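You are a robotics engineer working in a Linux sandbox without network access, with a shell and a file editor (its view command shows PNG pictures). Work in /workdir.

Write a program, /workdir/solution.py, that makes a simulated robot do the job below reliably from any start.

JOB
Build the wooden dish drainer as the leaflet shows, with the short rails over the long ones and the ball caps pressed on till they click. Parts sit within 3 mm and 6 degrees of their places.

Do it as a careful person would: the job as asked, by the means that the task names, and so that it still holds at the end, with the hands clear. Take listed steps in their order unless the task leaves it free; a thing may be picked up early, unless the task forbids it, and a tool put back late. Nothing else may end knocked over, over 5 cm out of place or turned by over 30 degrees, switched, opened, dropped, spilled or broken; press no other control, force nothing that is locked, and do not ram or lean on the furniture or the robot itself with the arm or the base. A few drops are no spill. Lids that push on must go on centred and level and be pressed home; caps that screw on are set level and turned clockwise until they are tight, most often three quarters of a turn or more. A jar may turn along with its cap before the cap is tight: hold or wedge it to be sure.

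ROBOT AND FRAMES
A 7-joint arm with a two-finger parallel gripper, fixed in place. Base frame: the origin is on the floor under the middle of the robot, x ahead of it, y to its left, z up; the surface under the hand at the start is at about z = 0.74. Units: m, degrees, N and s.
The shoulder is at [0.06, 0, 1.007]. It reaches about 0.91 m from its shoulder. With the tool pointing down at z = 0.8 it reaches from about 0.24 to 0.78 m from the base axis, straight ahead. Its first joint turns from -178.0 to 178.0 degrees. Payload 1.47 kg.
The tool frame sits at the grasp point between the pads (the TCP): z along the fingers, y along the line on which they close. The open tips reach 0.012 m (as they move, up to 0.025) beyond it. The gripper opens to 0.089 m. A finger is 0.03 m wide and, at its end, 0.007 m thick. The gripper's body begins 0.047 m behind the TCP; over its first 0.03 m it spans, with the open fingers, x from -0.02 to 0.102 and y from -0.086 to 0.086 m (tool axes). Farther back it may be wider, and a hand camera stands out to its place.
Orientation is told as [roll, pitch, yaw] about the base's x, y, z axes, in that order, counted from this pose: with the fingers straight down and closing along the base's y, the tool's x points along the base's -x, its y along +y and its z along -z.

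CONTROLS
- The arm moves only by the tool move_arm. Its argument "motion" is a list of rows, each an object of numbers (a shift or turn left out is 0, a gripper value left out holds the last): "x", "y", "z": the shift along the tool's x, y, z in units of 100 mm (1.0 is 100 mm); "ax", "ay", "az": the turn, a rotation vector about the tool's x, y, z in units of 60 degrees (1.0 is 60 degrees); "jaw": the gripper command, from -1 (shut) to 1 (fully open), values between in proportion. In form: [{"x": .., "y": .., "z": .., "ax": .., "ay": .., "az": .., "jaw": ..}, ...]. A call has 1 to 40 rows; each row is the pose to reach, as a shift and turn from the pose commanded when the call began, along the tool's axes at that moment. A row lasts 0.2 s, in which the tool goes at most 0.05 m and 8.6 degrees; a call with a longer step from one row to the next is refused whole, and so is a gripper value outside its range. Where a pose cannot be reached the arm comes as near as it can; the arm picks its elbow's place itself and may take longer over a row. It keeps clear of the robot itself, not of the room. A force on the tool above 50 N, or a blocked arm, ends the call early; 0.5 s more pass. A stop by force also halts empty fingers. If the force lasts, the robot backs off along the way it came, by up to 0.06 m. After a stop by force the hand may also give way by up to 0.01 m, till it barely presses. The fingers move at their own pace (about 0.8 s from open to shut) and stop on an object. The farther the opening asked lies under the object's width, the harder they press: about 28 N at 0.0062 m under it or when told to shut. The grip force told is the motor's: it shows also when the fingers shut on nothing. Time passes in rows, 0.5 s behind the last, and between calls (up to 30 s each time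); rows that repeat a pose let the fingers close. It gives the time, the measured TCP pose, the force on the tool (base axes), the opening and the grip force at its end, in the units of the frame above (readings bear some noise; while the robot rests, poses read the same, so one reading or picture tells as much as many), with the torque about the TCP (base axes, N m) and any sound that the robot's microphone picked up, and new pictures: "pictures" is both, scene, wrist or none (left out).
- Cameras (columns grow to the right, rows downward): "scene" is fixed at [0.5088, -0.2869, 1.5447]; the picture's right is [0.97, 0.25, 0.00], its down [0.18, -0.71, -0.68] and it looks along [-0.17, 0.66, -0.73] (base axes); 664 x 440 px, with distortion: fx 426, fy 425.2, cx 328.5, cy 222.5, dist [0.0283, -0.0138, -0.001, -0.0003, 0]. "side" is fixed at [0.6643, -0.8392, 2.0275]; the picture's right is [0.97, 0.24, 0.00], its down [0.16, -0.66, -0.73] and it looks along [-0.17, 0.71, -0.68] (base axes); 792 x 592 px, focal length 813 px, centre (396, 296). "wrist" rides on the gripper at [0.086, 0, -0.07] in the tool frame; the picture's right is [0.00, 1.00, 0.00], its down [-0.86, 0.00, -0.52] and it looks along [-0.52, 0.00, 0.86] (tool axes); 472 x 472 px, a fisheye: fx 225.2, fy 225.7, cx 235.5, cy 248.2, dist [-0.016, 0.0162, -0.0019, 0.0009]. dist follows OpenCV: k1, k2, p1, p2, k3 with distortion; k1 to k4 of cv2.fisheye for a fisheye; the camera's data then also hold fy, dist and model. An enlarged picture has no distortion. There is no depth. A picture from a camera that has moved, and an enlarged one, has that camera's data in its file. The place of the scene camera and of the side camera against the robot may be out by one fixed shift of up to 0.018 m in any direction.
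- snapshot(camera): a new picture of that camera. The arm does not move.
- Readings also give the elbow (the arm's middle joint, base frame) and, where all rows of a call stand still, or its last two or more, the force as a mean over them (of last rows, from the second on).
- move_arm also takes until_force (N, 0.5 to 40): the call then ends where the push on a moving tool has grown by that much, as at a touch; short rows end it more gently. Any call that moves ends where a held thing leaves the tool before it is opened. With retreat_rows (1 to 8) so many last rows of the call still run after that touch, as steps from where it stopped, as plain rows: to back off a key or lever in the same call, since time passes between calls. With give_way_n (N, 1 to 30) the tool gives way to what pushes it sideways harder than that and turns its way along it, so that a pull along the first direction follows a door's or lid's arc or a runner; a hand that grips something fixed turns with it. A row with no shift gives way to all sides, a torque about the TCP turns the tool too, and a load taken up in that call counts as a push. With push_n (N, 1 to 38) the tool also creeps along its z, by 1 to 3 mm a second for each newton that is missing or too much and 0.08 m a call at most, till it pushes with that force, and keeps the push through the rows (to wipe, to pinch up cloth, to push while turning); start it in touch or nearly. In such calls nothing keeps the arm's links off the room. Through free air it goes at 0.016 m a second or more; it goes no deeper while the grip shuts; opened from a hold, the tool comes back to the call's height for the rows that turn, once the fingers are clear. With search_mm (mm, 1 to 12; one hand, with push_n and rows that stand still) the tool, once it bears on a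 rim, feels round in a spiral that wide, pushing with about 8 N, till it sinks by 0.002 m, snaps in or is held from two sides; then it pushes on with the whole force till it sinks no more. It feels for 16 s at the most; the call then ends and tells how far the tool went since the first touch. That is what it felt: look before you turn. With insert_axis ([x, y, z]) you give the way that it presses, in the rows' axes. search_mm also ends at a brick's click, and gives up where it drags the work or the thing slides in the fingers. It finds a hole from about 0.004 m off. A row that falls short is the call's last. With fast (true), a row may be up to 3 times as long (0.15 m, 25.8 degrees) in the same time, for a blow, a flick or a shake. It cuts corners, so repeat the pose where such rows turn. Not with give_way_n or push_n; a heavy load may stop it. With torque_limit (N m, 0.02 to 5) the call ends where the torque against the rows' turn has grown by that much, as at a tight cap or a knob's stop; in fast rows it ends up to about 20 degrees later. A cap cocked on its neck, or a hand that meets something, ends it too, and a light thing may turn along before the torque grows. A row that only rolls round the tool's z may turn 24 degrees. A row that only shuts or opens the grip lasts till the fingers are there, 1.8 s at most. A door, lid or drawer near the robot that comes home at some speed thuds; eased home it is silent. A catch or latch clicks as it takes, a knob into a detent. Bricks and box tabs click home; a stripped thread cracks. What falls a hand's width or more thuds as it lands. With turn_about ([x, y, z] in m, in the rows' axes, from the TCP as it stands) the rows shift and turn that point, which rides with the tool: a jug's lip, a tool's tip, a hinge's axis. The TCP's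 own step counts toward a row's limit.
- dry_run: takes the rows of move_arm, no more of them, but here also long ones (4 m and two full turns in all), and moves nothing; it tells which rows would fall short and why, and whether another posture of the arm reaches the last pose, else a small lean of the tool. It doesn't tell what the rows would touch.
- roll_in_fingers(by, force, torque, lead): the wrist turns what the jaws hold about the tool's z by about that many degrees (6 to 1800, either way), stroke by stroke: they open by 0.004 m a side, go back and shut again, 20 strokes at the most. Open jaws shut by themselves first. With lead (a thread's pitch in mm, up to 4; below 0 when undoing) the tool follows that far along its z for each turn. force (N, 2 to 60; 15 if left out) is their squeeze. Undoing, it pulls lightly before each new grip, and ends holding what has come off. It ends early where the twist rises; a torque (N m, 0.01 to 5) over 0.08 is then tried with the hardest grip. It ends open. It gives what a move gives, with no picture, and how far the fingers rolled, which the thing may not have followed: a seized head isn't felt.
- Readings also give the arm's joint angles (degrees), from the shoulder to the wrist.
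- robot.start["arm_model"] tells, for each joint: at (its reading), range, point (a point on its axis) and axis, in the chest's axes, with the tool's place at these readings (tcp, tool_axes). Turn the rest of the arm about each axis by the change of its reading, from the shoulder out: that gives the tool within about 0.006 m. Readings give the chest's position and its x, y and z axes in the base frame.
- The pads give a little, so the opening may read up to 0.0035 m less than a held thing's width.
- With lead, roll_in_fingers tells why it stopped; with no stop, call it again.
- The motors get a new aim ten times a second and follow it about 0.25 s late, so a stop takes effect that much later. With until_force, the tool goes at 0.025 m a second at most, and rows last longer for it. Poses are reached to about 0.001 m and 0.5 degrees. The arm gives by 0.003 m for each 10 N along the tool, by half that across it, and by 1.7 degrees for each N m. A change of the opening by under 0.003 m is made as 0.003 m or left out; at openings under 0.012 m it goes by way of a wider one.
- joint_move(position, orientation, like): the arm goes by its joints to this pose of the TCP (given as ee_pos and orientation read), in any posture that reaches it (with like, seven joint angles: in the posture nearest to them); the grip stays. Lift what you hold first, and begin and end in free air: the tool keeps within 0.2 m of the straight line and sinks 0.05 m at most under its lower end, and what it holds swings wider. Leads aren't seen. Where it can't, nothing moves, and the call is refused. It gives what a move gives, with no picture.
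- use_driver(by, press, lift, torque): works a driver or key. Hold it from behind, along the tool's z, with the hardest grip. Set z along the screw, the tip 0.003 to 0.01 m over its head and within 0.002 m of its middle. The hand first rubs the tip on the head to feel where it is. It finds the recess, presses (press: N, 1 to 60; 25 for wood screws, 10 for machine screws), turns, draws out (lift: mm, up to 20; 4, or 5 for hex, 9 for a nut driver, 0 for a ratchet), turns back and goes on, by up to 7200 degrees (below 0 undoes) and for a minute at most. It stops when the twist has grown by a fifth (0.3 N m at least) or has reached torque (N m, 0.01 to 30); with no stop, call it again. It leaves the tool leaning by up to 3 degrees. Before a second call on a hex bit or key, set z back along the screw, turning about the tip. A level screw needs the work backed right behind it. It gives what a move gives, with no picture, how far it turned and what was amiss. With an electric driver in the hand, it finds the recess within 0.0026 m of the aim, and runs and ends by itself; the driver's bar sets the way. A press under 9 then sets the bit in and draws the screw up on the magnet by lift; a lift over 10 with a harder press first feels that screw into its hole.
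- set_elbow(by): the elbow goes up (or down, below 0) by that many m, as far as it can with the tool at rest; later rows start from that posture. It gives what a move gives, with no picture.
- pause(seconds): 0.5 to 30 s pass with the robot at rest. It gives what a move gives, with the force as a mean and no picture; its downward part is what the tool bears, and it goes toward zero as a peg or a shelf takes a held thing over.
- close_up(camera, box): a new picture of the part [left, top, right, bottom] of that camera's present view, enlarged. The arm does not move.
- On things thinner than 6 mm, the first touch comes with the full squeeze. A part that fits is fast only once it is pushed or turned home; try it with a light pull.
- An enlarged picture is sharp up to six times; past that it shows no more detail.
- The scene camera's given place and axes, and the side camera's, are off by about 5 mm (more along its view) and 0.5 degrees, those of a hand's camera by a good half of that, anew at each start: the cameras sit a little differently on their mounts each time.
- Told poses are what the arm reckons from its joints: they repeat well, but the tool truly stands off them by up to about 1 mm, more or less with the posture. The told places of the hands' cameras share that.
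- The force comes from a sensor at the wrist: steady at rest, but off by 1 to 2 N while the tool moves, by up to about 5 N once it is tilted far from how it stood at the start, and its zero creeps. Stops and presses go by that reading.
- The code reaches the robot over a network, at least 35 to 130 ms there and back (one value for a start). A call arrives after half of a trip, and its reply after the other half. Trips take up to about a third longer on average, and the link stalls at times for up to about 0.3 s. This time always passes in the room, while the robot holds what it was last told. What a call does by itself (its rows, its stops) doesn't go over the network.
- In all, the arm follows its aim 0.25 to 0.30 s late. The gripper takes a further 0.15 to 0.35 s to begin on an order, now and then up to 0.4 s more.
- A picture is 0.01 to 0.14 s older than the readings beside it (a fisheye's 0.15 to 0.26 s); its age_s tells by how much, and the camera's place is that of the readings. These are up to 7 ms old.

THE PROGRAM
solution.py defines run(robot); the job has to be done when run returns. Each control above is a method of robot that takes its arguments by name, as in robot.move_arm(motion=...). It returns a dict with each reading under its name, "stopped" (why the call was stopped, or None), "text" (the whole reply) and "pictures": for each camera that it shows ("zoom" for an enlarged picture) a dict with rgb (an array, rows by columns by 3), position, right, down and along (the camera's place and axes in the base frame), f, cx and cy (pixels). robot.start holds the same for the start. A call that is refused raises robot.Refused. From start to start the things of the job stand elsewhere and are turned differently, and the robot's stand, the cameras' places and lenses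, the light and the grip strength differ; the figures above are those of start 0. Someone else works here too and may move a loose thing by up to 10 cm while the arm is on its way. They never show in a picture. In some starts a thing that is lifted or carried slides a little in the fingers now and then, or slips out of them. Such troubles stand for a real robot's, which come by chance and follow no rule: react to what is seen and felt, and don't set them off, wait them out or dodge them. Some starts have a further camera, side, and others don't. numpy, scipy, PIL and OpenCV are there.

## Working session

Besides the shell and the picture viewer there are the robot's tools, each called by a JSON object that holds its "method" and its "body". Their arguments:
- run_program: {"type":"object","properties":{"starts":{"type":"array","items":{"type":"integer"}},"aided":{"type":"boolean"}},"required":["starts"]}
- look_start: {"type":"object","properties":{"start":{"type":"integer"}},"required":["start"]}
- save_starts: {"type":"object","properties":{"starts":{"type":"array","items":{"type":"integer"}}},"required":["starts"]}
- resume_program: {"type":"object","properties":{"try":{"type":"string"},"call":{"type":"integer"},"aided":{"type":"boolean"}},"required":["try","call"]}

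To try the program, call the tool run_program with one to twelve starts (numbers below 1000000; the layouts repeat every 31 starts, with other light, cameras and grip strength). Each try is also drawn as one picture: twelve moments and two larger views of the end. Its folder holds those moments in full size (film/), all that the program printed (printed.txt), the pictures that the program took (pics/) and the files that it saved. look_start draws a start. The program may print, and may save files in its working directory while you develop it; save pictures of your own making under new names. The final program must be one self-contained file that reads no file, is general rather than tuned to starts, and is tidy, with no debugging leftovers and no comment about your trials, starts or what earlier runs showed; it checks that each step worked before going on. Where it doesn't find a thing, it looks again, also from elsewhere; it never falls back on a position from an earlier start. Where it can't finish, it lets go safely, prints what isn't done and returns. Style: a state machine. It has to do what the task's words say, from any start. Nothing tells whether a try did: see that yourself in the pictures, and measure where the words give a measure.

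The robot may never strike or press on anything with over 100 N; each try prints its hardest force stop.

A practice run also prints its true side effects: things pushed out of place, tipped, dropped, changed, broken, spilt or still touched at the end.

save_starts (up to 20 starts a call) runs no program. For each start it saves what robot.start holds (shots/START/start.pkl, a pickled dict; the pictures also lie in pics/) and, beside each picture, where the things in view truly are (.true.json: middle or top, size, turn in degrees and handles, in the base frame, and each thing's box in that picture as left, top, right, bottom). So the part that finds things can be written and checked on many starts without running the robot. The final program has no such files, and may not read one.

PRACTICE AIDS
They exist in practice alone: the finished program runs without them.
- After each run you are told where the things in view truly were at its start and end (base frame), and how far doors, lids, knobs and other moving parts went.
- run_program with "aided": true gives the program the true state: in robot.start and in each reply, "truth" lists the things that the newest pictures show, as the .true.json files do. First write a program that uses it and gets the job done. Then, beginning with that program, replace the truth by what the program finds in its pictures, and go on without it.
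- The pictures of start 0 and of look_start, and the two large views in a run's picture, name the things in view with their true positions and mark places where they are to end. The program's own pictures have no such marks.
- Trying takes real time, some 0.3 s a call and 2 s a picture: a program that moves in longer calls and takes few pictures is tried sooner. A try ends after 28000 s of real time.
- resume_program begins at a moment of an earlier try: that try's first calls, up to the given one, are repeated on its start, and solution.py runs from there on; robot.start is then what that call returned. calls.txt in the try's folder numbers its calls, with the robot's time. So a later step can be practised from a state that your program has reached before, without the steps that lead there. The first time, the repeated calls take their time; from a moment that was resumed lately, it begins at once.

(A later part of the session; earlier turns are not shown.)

```bash
cd /workdir && ls runs/056_start220/pics | wc -l; ls runs/056_start220/pics | sed -n '1,2000p' | grep png | awk -F_ '$1>=100' | head -80 | tr '\n' ' '; sed -n 283,350p runs/056_start220/calls.txt | tr '\n' ';'; cat dev/s7_eyes.py
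```

```text
814
104_wrist.png 105_zoom.png 107_zoom.png 114_wrist.png 115_zoom.png 117_wrist.png 118_zoom.png 125_wrist.png 126_zoom.png 127_zoom.png 134_wrist.png 135_zoom.png 138_wrist.png 139_zoom.png 146_wrist.png 147_zoom.png 148_zoom.png 155_wrist.png 156_zoom.png 158_wrist.png 159_zoom.png 166_wrist.png 167_zoom.png 168_zoom.png 180_wrist.png 181_zoom.png 184_wrist.png 185_zoom.png 191_wrist.png 192_zoom.png 193_zoom.png 200_wrist.png 201_zoom.png 203_wrist.png 204_zoom.png 211_wrist.png 212_zoom.png 213_zoom.png 223_wrist.png 224_zoom.png 226_wrist.png 227_zoom.png 229_wrist.png 230_zoom.png 233_wrist.png 234_zoom.png 236_wrist.png 237_zoom.png 244_wrist.png 245_zoom.png 246_zoom.png 253_wrist.png 254_zoom.png 256_wrist.png 257_zoom.png 258_zoom.png 264_wrist.png 265_zoom.png 266_zoom.png 273_wrist.png 274_zoom.png 275_zoom.png 278_wrist.png 279_zoom.png 280_zoom.png 289_wrist.png 290_zoom.png 291_zoom.png 298_wrist.png 299_zoom.png 300_zoom.png 302_wrist.png 303_zoom.png 304_zoom.png 310_wrist.png 311_zoom.png 312_zoom.png 319_wrist.png 320_zoom.png 321_zoom.png 283 502.5 s move_arm;284 502.7 s snapshot;285 502.9 s close_up;286 503.1 s close_up;287 504.3 s move_arm;288 506.4 s move_arm;289 508.2 s move_arm;290 510.0 s move_arm;291 513.6 s move_arm;292 515.3 s pause;293 517.9 s pause;294 519.3 s move_arm;295 521.7 s move_arm;296 521.9 s snapshot;297 525.0 s move_arm;298 525.1 s snapshot;299 530.4 s move_arm;300 530.6 s snapshot;301 549.1 s move_arm;302 549.3 s snapshot;303 549.5 s close_up;304 549.6 s close_up;305 554.7 s move_arm;306 554.9 s snapshot;307 555.0 s close_up;308 555.2 s close_up;309 559.8 s move_arm;310 560.0 s snapshot;311 560.2 s close_up;312 560.4 s close_up;313 578.7 s pause;314 580.1 s move_arm;315 584.0 s move_arm;316 584.1 s snapshot;317 587.3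 s move_arm;318 587.5 s snapshot;319 595.9 s move_arm;320 596.0 s snapshot;321 612.3 s set_elbow;322 615.0 s move_arm;323 615.1 s snapshot;324 615.2 s close_up;325 615.5 s close_up;326 616.6 s set_elbow;327 625.5 s move_arm;328 627.4 s move_arm;329 627.5 s snapshot;330 627.7 s close_up;331 627.9 s close_up;332 629.5 s set_elbow;333 634.3 s move_arm;334 634.5 s snapshot;335 634.6 s close_up;336 634.8 s close_up;337 654.3 s set_elbow;338 660.1 s move_arm;339 660.3 s snapshot;340 660.4 s close_up;341 660.6 s close_up;342 661.8 s move_arm;343 663.7 s move_arm;344 665.6 s move_arm;345 667.3 s move_arm;346 669.0 s pause;347 670.9 s move_arm;348 672.4 s set_elbow;349 674.8 s move_arm;350 675.0 s snapshot;

# ---------------------------------------------------------------- searching for loose parts

class Clues:
    """What a view shows that the known things do not explain: edge directions and green."""

    CHANNELS = np.array([[0.33, 2, -1], [0.33, 0, 2], [0.33, -2, -1]], np.float32)

    def __init__(self, view, low_solids, decoys):
        self.view = view
        smooth = cv2.GaussianBlur(view.rgb, (0, 0), 0.8)
        dy, dx = np.gradient(np.log(smooth + 12) @ self.CHANNELS, axis=(0, 1))
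        xx, yy, xy = (np.sum(product, -1) for product in (dx * dx, dy * dy, dx * dy))
        scale = xx + yy + 0.01 ** 2 + cv2.GaussianBlur(np.minimum(xx + yy, 0.05 ** 2), (0, 0), 4)

        red, green, blue = np.moveaxis(smooth, -1, 0)
        self.green = np.clip(((green - np.maximum(red, blue)) / (green + 20) - 0.02) / 0.1, 0, 1)
        self.green[self._cover(decoys) > 0] = np.nan

        covered = self._cover(view.screens[len(low_solids):])
        wires = np.vstack([box.wires(150) for box in low_solids])
        wires = wires[view.inside(view.project(wires)) & ~view.hidden(wires)]
        for pixel, size in zip(view.project(wires), view.pixel_size(wires)):
            cv2.circle(covered, pixel.round().astype(int).tolist(), min(3, 1 + round(0.001 / size)), 1, -1)
        self.field = np.dstack([xx - yy, 2 * xy]) * ((1 - covered) / scale)[..., None]

    def _cover(self, boxes):
        """The pixels that show any of some boxes."""
        view = self.view
        pixels = np.stack(np.meshgrid(np.arange(0, view.width, 2), np.arange(0, view.height, 2)), -1) + 0.5
        ground = view.on_plane(pixels, TABLE)
        covered = np.any([box.hides(view.eye, ground) for box in boxes], 0)
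        return cv2.dilate(covered.astype(np.uint8).repeat(2, 0).repeat(2, 1), np.ones((3, 3)))

    def edge_match(self, points, tangents, blur):
        """From -1 to 1: how well the picture shows edges along `tangents` at `points`, give or take `blur` pixels."""
        field = cv2.GaussianBlur(self.field, (0, 0), blur) * np.hypot(1, blur / 1.5)
        field /= np.maximum(1, np.linalg.norm(field, axis=-1, keepdims=True))
        pixels = self.view.project(points)
        dx, dy = np.moveaxis(unit(self.view.project(points + 0.002 * tangents) - pixels), -1, 0)
        found = np.nan_to_num(self.view.lookup(pixels, field.astype(np.float32)))
        return found[..., 0] * (dy * dy - dx * dx) - found[..., 1] * 2 * dx * dy

    def greenness(self, points):
        return self.view.lookup(self.view.project(points), self.green)


class Guess(namedtuple("Guess", "merit kind pose")):
    """One way in which a part may stand or lie."""

    @property
    def middle(self):
        return self.pose(self.kind.middle)


class Search:
    """Finds a part in whatever way it stands or lies, by scoring many placements and refining the best."""

    STAGES = ((1.0, 400), (1.0, 200), (0.75, 100), (0.5, 50), (0.35, 30), (0.2, 20), (0.1, 12))
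    BLANK = 0.25

    def __init__(self, kind, clues, floor, tops, rng):
        self.kind, self.clues, self.floor, self.tops, self.rng = kind, clues, floor, tops, rng

    def score(self, middles, axes, blur):
        total = 0
        for clue in self.clues:
            points, tangents, weights = self.kind.outline(middles, axes, clue.view.eye)
            match = clue.edge_match(points, tangents, blur / clue.view.pixel_size(middles.mean(0)))
            total += self.BLANK + np.sum(weights * np.where(weights < 0, match.clip(0), match - self.BLANK), 1)
            inside = middles[:, None] + np.linspace(-0.35, 0.35, 4)[:, None] * self.kind.length * axes[:, None]
            total += 0.4 * (np.nan_to_num(clue.greenness(inside)).mean(1) - 0.5) * self.kind.is_green
        afloat = middles[:, 2] - self.kind.resting_height(self.tops, middles, axes)
        return total / len(self.clues) - 5 * np.clip(afloat - 0.005, 0, 1)

    def run(self, centre, spread):
        """The best guesses within about `spread` of `centre`, best first."""
        kind, rng = self.kind, self.rng
        blur, count = (0.0008, 12000) if kind is CAP else (0.002, 60000)
        middles = centre + rng.normal(size=(count, 3)) * spread * rng.uniform(0.05, 1.3, (count, 1))
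        axes = kind.likely_axes(rng, count)
        if kind is not CAP:
            middles[:, 2] = np.where(rng.random(count) < 0.85, kind.resting_height(self.floor, middles, axes),
                                     kind.resting_height(self.tops, middles, axes))
        for fineness, keep in self.STAGES:
            scores = self.score(middles, axes, blur * fineness)
            order = np.argsort(0.02 * np.linalg.norm((middles - centre)[:, :2], axis=1) / max(spread, 0.03) - scores)
            cells = np.round(np.column_stack([middles[order, :2] / 0.012, axes[order] * 4])).astype(int)
            kept = order[np.sort(np.unique(cells, axis=0, return_index=True)[1])[:keep]]
            found = [Guess(scores[i], kind, kind.pose_at(middles[i], axes[i])) for i in kept[:12]]
            middles, axes = self._scatter(middles[kept], axes[kept], blur * fineness)
        return sorted(found, key=lambda guess: -guess.merit)

    def _scatter(self, middles, axes, blur):
        """Copies of placements, all but the first of each shaken a little."""
        kind, rng, copies = self.kind, self.rng, 6000 // len(middles)
        middles, axes = np.repeat(middles, copies, 0), np.repeat(axes, copies, 0)
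        shake = rng.random((len(middles), 1)) * blur
        shake[::copies] = 0
        slide = axes * rng.normal(size=shake.shape) * kind.length * 45
        middles = middles + shake * (1.5 * rng.normal(size=middles.shape) + slide)
        axes = unit(axes + shake * rng.normal(size=axes.shape) * 3 / kind.length)
        axes[(rng.random(len(axes)) < 0.1) & (shake[:, 0] > 0)] *= -1
        if kind is not CAP:
            middles[:, 2] = np.maximum(middles[:, 2], kind.resting_height(self.floor, middles, axes) - 0.002)
        return middles, axes


def find_balls(clues, points):
    """Those of some points that are the middles of green balls, clearest first."""
    points = points[np.any([np.nan_to_num(clue.greenness(points)) > 0.4 for clue in clues], 0)]
    total, weight, found = np.zeros(len(points)), 0.0, []
    for clue in clues if len(points) else ():
        sight = unit(points - clue.view.eye)
        across = unit(np.cross(sight, X))
        ring = level(np.arange(0, 360, 36.0))[:, :2] @ np.stack([across, np.cross(sight, across)], 1)
        inner, outer = (clue.greenness(points[:, None] + radius * ring) for radius in (0.0095, 0.018))
        inner[clue.view.hidden(points[:, None] + 0.0095 * (ring - sight[:, None]))] = np.nan
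        trust = np.isfinite(inner).mean(1) ** 2 * np.minimum(1, 0.0025 / clue.view.pixel_size(points)) ** 2
        inner = np.nansum(inner, 1) / np.isfinite(inner).sum(1).clip(1)
        total, weight = total + trust * (inner - np.nan_to_num(outer).mean(1)), weight + trust
    scores = total / (weight + 0.25)
    for i in np.argsort(-scores):
        if scores[i] > 0.4 and all(np.linalg.norm(points[i] - other) > 0.023 for other in found):
            found.append(points[i])
            dbg('ball', points[i], scores[i])
    return found


# ---------------------------------------------------------------- looking

class Eyes:
    """Takes pictures with the wrist camera and measures things in them."""

    def __init__(self, robot, arm, world, pilot):
        self.robot, self.arm, self.world, self.pilot = robot, arm, world, pilot
        self.fix = np.zeros(6)
        self.mount = arm.pose.inverse() @ View(robot.start["pictures"]["wrist"], self.fix).told
        self.rng = pilot.rng

    def screen(self, views, *sought):
        """Tells views what stands in their way, leaving out the parts that are being looked for."""
        solids = self.world.solids(self.pilot.load, *sought)
        for view in views:
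            view.screens = solids + (view.hand if self.pilot.load in sought else view.hand + view.load)
        return views

    @staticmethod
    def unscreen(views):
        """Makes views forget what stands on the table."""
        for view in views:
            view.screens = view.hand + view.load
        return views

    def _view(self, picture):
        view = View(picture, self.fix)
        boxes = [box.moved(self.arm.pose) for box in self.pilot.carried_boxes()]
        count = len(hand_boxes(0.0))
        view.hand, view.load = boxes[:count], boxes[count:]
        return self.screen([view])[0]

    def wide(self):
        return self._view(self.robot.snapshot(camera="wrist")["pictures"]["wrist"])

    def close(self, wide, points, margin):
        """An enlarged picture of the part of a wide view that shows some points."""
        pixels = wide.project(points)
        low, high = pixels.min(0), pixels.max(0)
        half = np.clip((high - low).max() / 2 + margin / wide.pixel_size(np.mean(points, 0)), 40, 115)
        middle = np.clip((low + high) / 2, half + 1, wide.width - half - 1)
        box = [float(value) for value in (*(middle - half), *(middle + half))]
        return self._view(self.robot.close_up(camera="wrist", box=box)["pictures"]["zoom"])

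    def look(self, margin, *groups):
        """A wide view, and a close one of each group of points."""
        wide = self.wide()
        return [wide] + [self.close(wide, np.array(points), margin) for points in groups]

    def aimed_at(self, target, twist, lean, distance, above=0.0, aside=0.0):
        """The tool pose that shows a target from a distance, some degrees above and beside the picture's middle."""
        axes = tool_axes(bearing(target - self.arm.shoulder) + twist, lean)
        return Pose(target - axes @ self.mount(distance * turn(X, above) @ turn(Y, aside) @ Z), axes)

    def vantage(self, target, earlier, distance, sought):
        """A pose with a clear sight of a target, from a side unlike those of `earlier` views; or else one high up."""
        pilot = self.pilot
        cloud, relief = skin(pilot.carried_boxes() + hand_boxes(FULL_GAP)), self.world.relief(pilot.load)
        screens = [box for box in self.world.solids(pilot.load, sought) if 0.002 < box.distance(target) < 0.2]
        rim = target + 0.012 * np.vstack([np.eye(3), -np.eye(3)[:2]])
        best, choice = np.inf, self.arm.overlook(bearing(target - self.arm.shoulder) + 15 * (len(earlier) % 3 - 1))
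        samples = self.rng.uniform([-140, -15, 0, 0, -25], [140, 35, 1, 30, 25], (400, 5))
        for twist, lean, further, above, aside in samples:
            pose = self.aimed_at(target, twist, lean, distance + 0.15 * further ** 2, above, aside)
            eye = pose(self.mount.p)
            apart = min([angle_between(eye - target, view.eye - target) for view in earlier], default=60)
            cost = (max(0, 60 - apart) ** 2 / 500 + 1.5 * further ** 2 + np.hypot(above, aside) / 40
                    + max(0, 30 - angle_between(eye - target, Z)) / 30 + self.arm.aim.gap_to(pose)[1] / 120)
            if cost < best and self.arm.posture(pose).easy and relief.headroom(pose(cloud)) > pilot.HEADROOM:
                load = [box.moved(pose) for box in pilot.load_boxes()]
                cost += 8 * np.mean(np.any([box.hides(eye, rim) for box in screens + load], 0))
                if cost < best:
                    best, choice = cost, pose
        return choice

    def circle(self, target, distance, sought=None, closely=False):
        """Wide views of a target from three sides; if `closely`, each is followed by close views of `sought`."""
        views = []
        for _ in range(3):
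            self.pilot.travel(self.vantage(target, views, distance, sought), None if self.pilot.load else FULL_GAP)
            wide = self.wide()
            views.append(wide)
            if closely:
                views += [self.close(wide, points, 0.015) for points in self.spot(sought, wide)]
        return views

    def spot(self, part, wide):
        """The points of a part to enlarge. A ball is first looked up in the wide view, as it may have rolled."""
        balls = self.balls([wide], part.middle, 0.03, part) if part.kind is CAP else []
        if balls:
            part.pose = CAP.pose_at(balls[0], Z)
        return part.ends()

    def calibrate(self, views):
        """Finds how the camera really sits on the hand, from views of the board from several sides."""
        for reach in (0.006, 0.003, 0.0015):
            board, sightings = self.world.board.pose, []
            for view in views:
                _, seen, points = observe_edges(view, place_edges(BOARD_EDGES, board), reach)
                noise = 2000 * np.maximum(view.pixel_size(points[seen]) * 0.3, reach / 8)
                sightings.append((view.told, BOARD_EDGES[seen], unit(points[seen] - view.eye) @ view.pose.R, noise))

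            def moved_board(values):
                return board.nudged(np.array([values[6], values[7], 0, 0, 0, values[8]]))

            def errors(values):
                found = [values[:6] / [3, 3, 3, 0.3, 0.3, 0.3]]
                for told, edges, rays, noise in sightings:
                    camera, placed = told.nudged(values[:6]), place_edges(edges, moved_board(values))
                    found.append(edge_errors(camera.p, rays @ camera.R.T, placed) / noise)
                return np.concatenate(found)

            values = least_squares(errors, np.r_[self.fix, 0, 0, 0], loss="soft_l1").x
            self.fix, self.world.board.pose = values[:6], moved_board(values)
            for view in views:
                view.pose = view.told.nudged(self.fix)

    def find_leaflet(self, views):
        """Where the leaflet stands behind the board. Several depths are tried: a printed line looks like its foot."""
        middle = self.world.board.pose.p
        heading = bearing(middle - self.arm.shoulder)
        rough = search_flat(self.unscreen(views), LEAFLET_EDGES, LEAFLET_FOOT, middle + 0.22 * level(heading), 0.25,
                            heading + np.arange(-150, -29, 3), 0.005, tint=(0, 0, 1))[0][1]
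        fits = [Fit(lambda eye: LEAFLET_EDGES, rough @ Pose(depth * Y), views, [6, 6, 0, 0, 0, 2],
                    (0.008, 0.004, 0.002)) for depth in (-0.012, -0.006, 0.0, 0.006)]
        dbg('leaflet', [(fit.support, fit.pose.p.round(4)) for fit in fits])
        return max(fits, key=lambda fit: fit.support).pose

    def find_base(self, base, views, centre, half, yaws=range(0, 360, 3)):
        """Searches for the board or a tray. Returns the search's score and the fit of the best place."""
        edges = self.world.edges(base)
        score, pose = search_flat(self.unscreen(views), edges, base.top, centre, half, yaws, 0.004)[0]
        fit = Fit(lambda eye: edges, pose, views, [8, 8, 0, 0, 0, 3], (0.008, 0.003, 0.0015))
        dbg('found', base.name, score, fit.share, fit.pose.p, fit.pose.yaw)
        return score, fit

    def track(self, base, views):
        """Brings the pose of the board or a tray up to date. False if the views speak against it being there."""
        views = [view for view in views if np.linalg.norm((view.eye - base.pose.p)[:2]) < 0.33]
        if not views:
            return True
        edges = self.world.edges(base)
        sought = [part for part in self.world.parts if part.base is base and base is not self.world.board]
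        fit = Fit(lambda eye: edges, base.pose, self.screen(views, *sought), [1, 1, 0, 0, 0, 0.2], (0.002, 0.001))
        if fit.in_sight < 60:
            return True
        rivals = [Fit(lambda eye: edges, base.pose, views, [8, 8, 0, 0, 0, 3], (0.005, 0.002, 0.001))]
        if rivals[0].share < 0.33:
            rivals.append(self.find_base(base, views, base.pose.p, 0.13, base.pose.yaw + np.arange(-60, 61, 3))[1])
        for rival in rivals:
            if rival.share > 0.22 and rival.support > max(50, 1.25 * fit.support + 10):
                fit = rival
        dbg(base.name, (base.pose.inverse() @ fit.pose).p * 1000, wrap(fit.pose.yaw - base.pose.yaw), fit.support, fit.share)
        if fit.share > 0.22:
            self.world.move(base, fit.pose)
        return fit.share > 0.22

    def fit_part(self, part, views, spread, reaches, frame=None, start=None):
        return Fit(part.kind.edges, start or part.pose, self.screen(views, part), spread, reaches, frame)

    def is_astray(self, part, views):
        """Whether views speak against a part being in its seat."""
        fit = self.fit_part(part, views, [1, 1, 2, 1, 1, 0], (0.003, 0.0015))
        dbg('final', part.kind.name, fit.change, fit.support, fit.share, dbg_truth(part.kind.name, fit.pose(part.kind.middle)))
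        return fit.in_sight > 30 and (fit.share < 0.25 or np.hypot(*fit.change[:2]) > 3 or fit.change[2] > 3)

    def fit_load(self, views):
        """How the load sits in the hand: as it was taken, unless a slide explains the pictures clearly better."""
        part, tool = self.pilot.load, self.arm.pose
        part.pose = tool @ self.pilot.grip
        stayed = self.fit_part(part, views, [0.5, 0.5, 0.5, 0.3, 0.3, 0.3], (0.0015, 0.0008), tool)
        swing = 0 if part.kind is CAP else 0.45 / part.kind.length
        slides = {(x, 0, z, 0, pitch, 0) for z in (0, 4, 8)
                  for x, pitch in ((0, 0), (4, 0), (-4, 0), (0, swing), (0, -swing))}
        slid = max((self.fit_part(part, views, [2, 0.5, 2, 0.3, swing / 2, 0.3], (0.003, 0.0015, 0.0008), tool,
                                  tool.nudged(np.array(slide)) @ self.pilot.grip) for slide in slides),
                   key=lambda fit: fit.support)
        dbg_fit('stayed', part, views, stayed)
        has_slid = slid.support > 1.15 * stayed.support + 4 and slid.share > 1.15 * stayed.share
        if has_slid:
            dbg_fit('SLID', part, views, slid)
        return slid if has_slid else stayed

    def target(self, seat, views):
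        """Where a seat is. The pot's follows the rim of the recess, and a cap's the tip of its pin."""
        pose = self.world.board.pose @ seat.pose
        if seat.kind is POT:
            fit = Fit(lambda eye: RECESS_EDGES, pose, self.screen(views), [2, 2, 0, 0, 0, 0], (0.003, 0.002, 0.001))
            dbg('recess', fit.change, fit.support, fit.share)
            if fit.share > 0.4:
                pose = fit.pose
        if seat.kind is CAP:
            post = min((part for part in self.world.parts if part.kind is POST),
                       key=lambda part: np.linalg.norm(part.middle - pose.p))
            fit = self.fit_part(post, views, [0.5, 0.5, 0, 1, 1, 0], (0.002, 0.001, 0.0006))
            dbg_fit('pin', post, views, fit)
            if fit.share > 0.25:
                pose = Pose(at_height(fit.pose(POST.height * Z), pose.p[2]), pose.R)
        return pose

    def clues(self, views, *sought):
        low, decoys = self.world.low_solids(), self.world.decoys(*sought)
        return [Clues(view, low, decoys + view.hand) for view in self.screen(views, *sought)]

    def search(self, part, views, centre, spread, count):
        """The `count` best guesses, for each stance, at how a part lies near `centre`."""
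        scene = self.clues(views, part), self.world.floor(), self.world.relief(part), self.rng
        return [guess for kind in part.kind.stances() for guess in Search(kind, *scene).run(centre, spread)[:count]]

    def socketed(self, part, views, centre, radius):
        """Guesses that a part sits in one of the sockets within `radius` of `centre`."""
        kind = part.kind.stances()[0]
        spread, reaches = [0.5, 0.5, 0.3, 0.5, 0.5 if kind.is_round else 0.1, 0], (0.002, 0.001)
        if kind is CAP:
            spread, reaches = [0.7, 0.7, 2, 2, 2, 0], (0.003, 0.001)
        fits = [(Fit(kind.edges, pose, self.screen(views, part), spread, reaches), pose)
                for pose in self.world.sockets(kind, centre, radius)]
        return [Guess(fit.share * (fit.change[2] < 2), kind, pose) for fit, pose in fits]

    def candidates(self, part, views, centre):
        """Guesses at where wide views show a lost part."""
        if part.kind is CAP:
            balls = self.balls(views, centre, 0.4, part)
            return [Guess(-np.linalg.norm(ball - centre), CAP, CAP.pose_at(ball, Z)) for ball in balls]
        spread = [3, 3, 3, 3, 3, 0 if part.kind.is_round else 2]
        return ([Guess(merit + 0.3 * Fit(kind.edges, pose, views, spread, (0.003, 0.0015)).share, kind, pose)
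                 for merit, kind, pose in self.search(part, views, centre, 0.07, 12) if merit > 0.3]
                + [guess for guess in self.socketed(part, views, centre, 0.08) if guess.merit > 0.3])

    def measure(self, part, views):
        """Just how a roughly known part stands or lies, as a guess; None if it is not there."""
        is_cap = part.kind is CAP
        searched = [view for view in self.screen(views, part) if (view.model is None) == is_cap]
        swing = 8 if is_cap else 3
        spread, reaches = [3, 3, 3, swing, swing, 0 if part.kind.is_round else 2], (0.003, 0.0015, 0.001)[is_cap:]
        fits = [(guess, Fit(guess.kind.edges, guess.pose, views, spread, reaches, Pose(guess.middle, guess.pose.R)))
                for guess in self.search(part, searched, part.middle, 0.004 if is_cap else 0.02, 4)]
        (merit, kind, _), fit = max(fits, key=lambda option: option[0].merit + 0.5 * option[1].share)
        dbg('measure', type(kind).__name__, [(round(float(g.merit), 2), round(f.share, 2)) for g, f in fits])
        dbg_fit('study', Part(kind, part.pose), views[1::2] if kind.is_round else views[::3], fit)
        for guess in self.socketed(part, views, part.middle, 0.015):
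            dbg('socket', guess.merit)
            if guess.merit > max(0.28, 0.85 * fit.share):
                return guess
        if merit < 0.3 or fit.share < (0.3 if kind.is_round else 0.4):
            return None
        middle, axis = fit.pose(kind.middle), fit.pose.R @ kind.axis
        axis = -axis if kind.is_reversible and axis[2] < 0 else axis
        is_upright = kind.is_round and angle_between(axis, Z) < (8 if is_cap else 2)
        return Guess(merit, kind, kind.pose_at(middle, Z if is_upright else axis))

    def balls(self, views, centre, half, *sought):
        """The middles of the ball caps within `half` of `centre`: on the ground, on a fitted rail or on a pin."""
        points = ground_grid(centre, half, 0.0, 0.003).reshape(-1, 3)
        points[:, 2] = self.world.floor().ground(points) + CAP.width / 2
        perched = [pose(CAP.middle) for pose in self.world.sockets(CAP, centre, half)]
        for rail in self.world.fitted_rails():
            top = rail.pose(ground_grid(np.zeros(3), rail.kind.length / 2, rail.kind.height, 0.003).reshape(-1, 3))
            top = top[(rail.boxes()[0].distance(top) < 0.001) & np.all(np.abs(top - centre)[:, :2] < half, 1)]
            perched.append(top + CAP.width / 2 * Z)
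        return find_balls(self.clues(views, *sought), np.vstack([points] + perched))
```

```bash
cd /workdir && ls runs/056_start220/pics | grep png | awk -F_ '$1>=319 && $1<=420' | tr '\n' ' '; python3 - <<'E'
import cv2,glob,numpy as np
fs=[f for f in sorted(glob.glob('runs/056_start220/pics/*_wrist.png'))]
fs=[f for f in fs if int(f.split('/')[-1][:3])>=296][:12]
ims=[]
for f in fs:
    im=cv2.imread(f); cv2.putText(im,f.split('/')[-1],(4,20),0,.6,(0,255,255),2); ims.append(im)
cv2.imwrite('/tmp/a.jpg',np.vstack([np.hstack(ims[i:i+4]) for i in range(0,12,4)]))
E
```

```text
319_wrist.png 320_zoom.png 321_zoom.png 323_wrist.png 324_zoom.png 325_zoom.png 336_wrist.png 338_wrist.png 340_wrist.png 342_wrist.png 344_zoom.png 345_zoom.png 347_wrist.png 348_zoom.png 349_zoom.png 351_wrist.png 352_zoom.png 353_zoom.png 358_wrist.png 360_wrist.png 362_wrist.png 366_wrist.png 367_zoom.png 368_zoom.png 372_wrist.png 373_zoom.png 374_zoom.png 377_wrist.png 378_zoom.png 379_zoom.png 383_wrist.png 384_zoom.png 385_zoom.png 394_wrist.png 395_zoom.png 396_zoom.png 399_wrist.png 400_zoom.png 401_zoom.png 404_wrist.png 405_zoom.png 406_zoom.png 412_wrist.png 414_wrist.png 416_wrist.png 418_wrist.png 419_zoom.png 420_zoom.png 
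```

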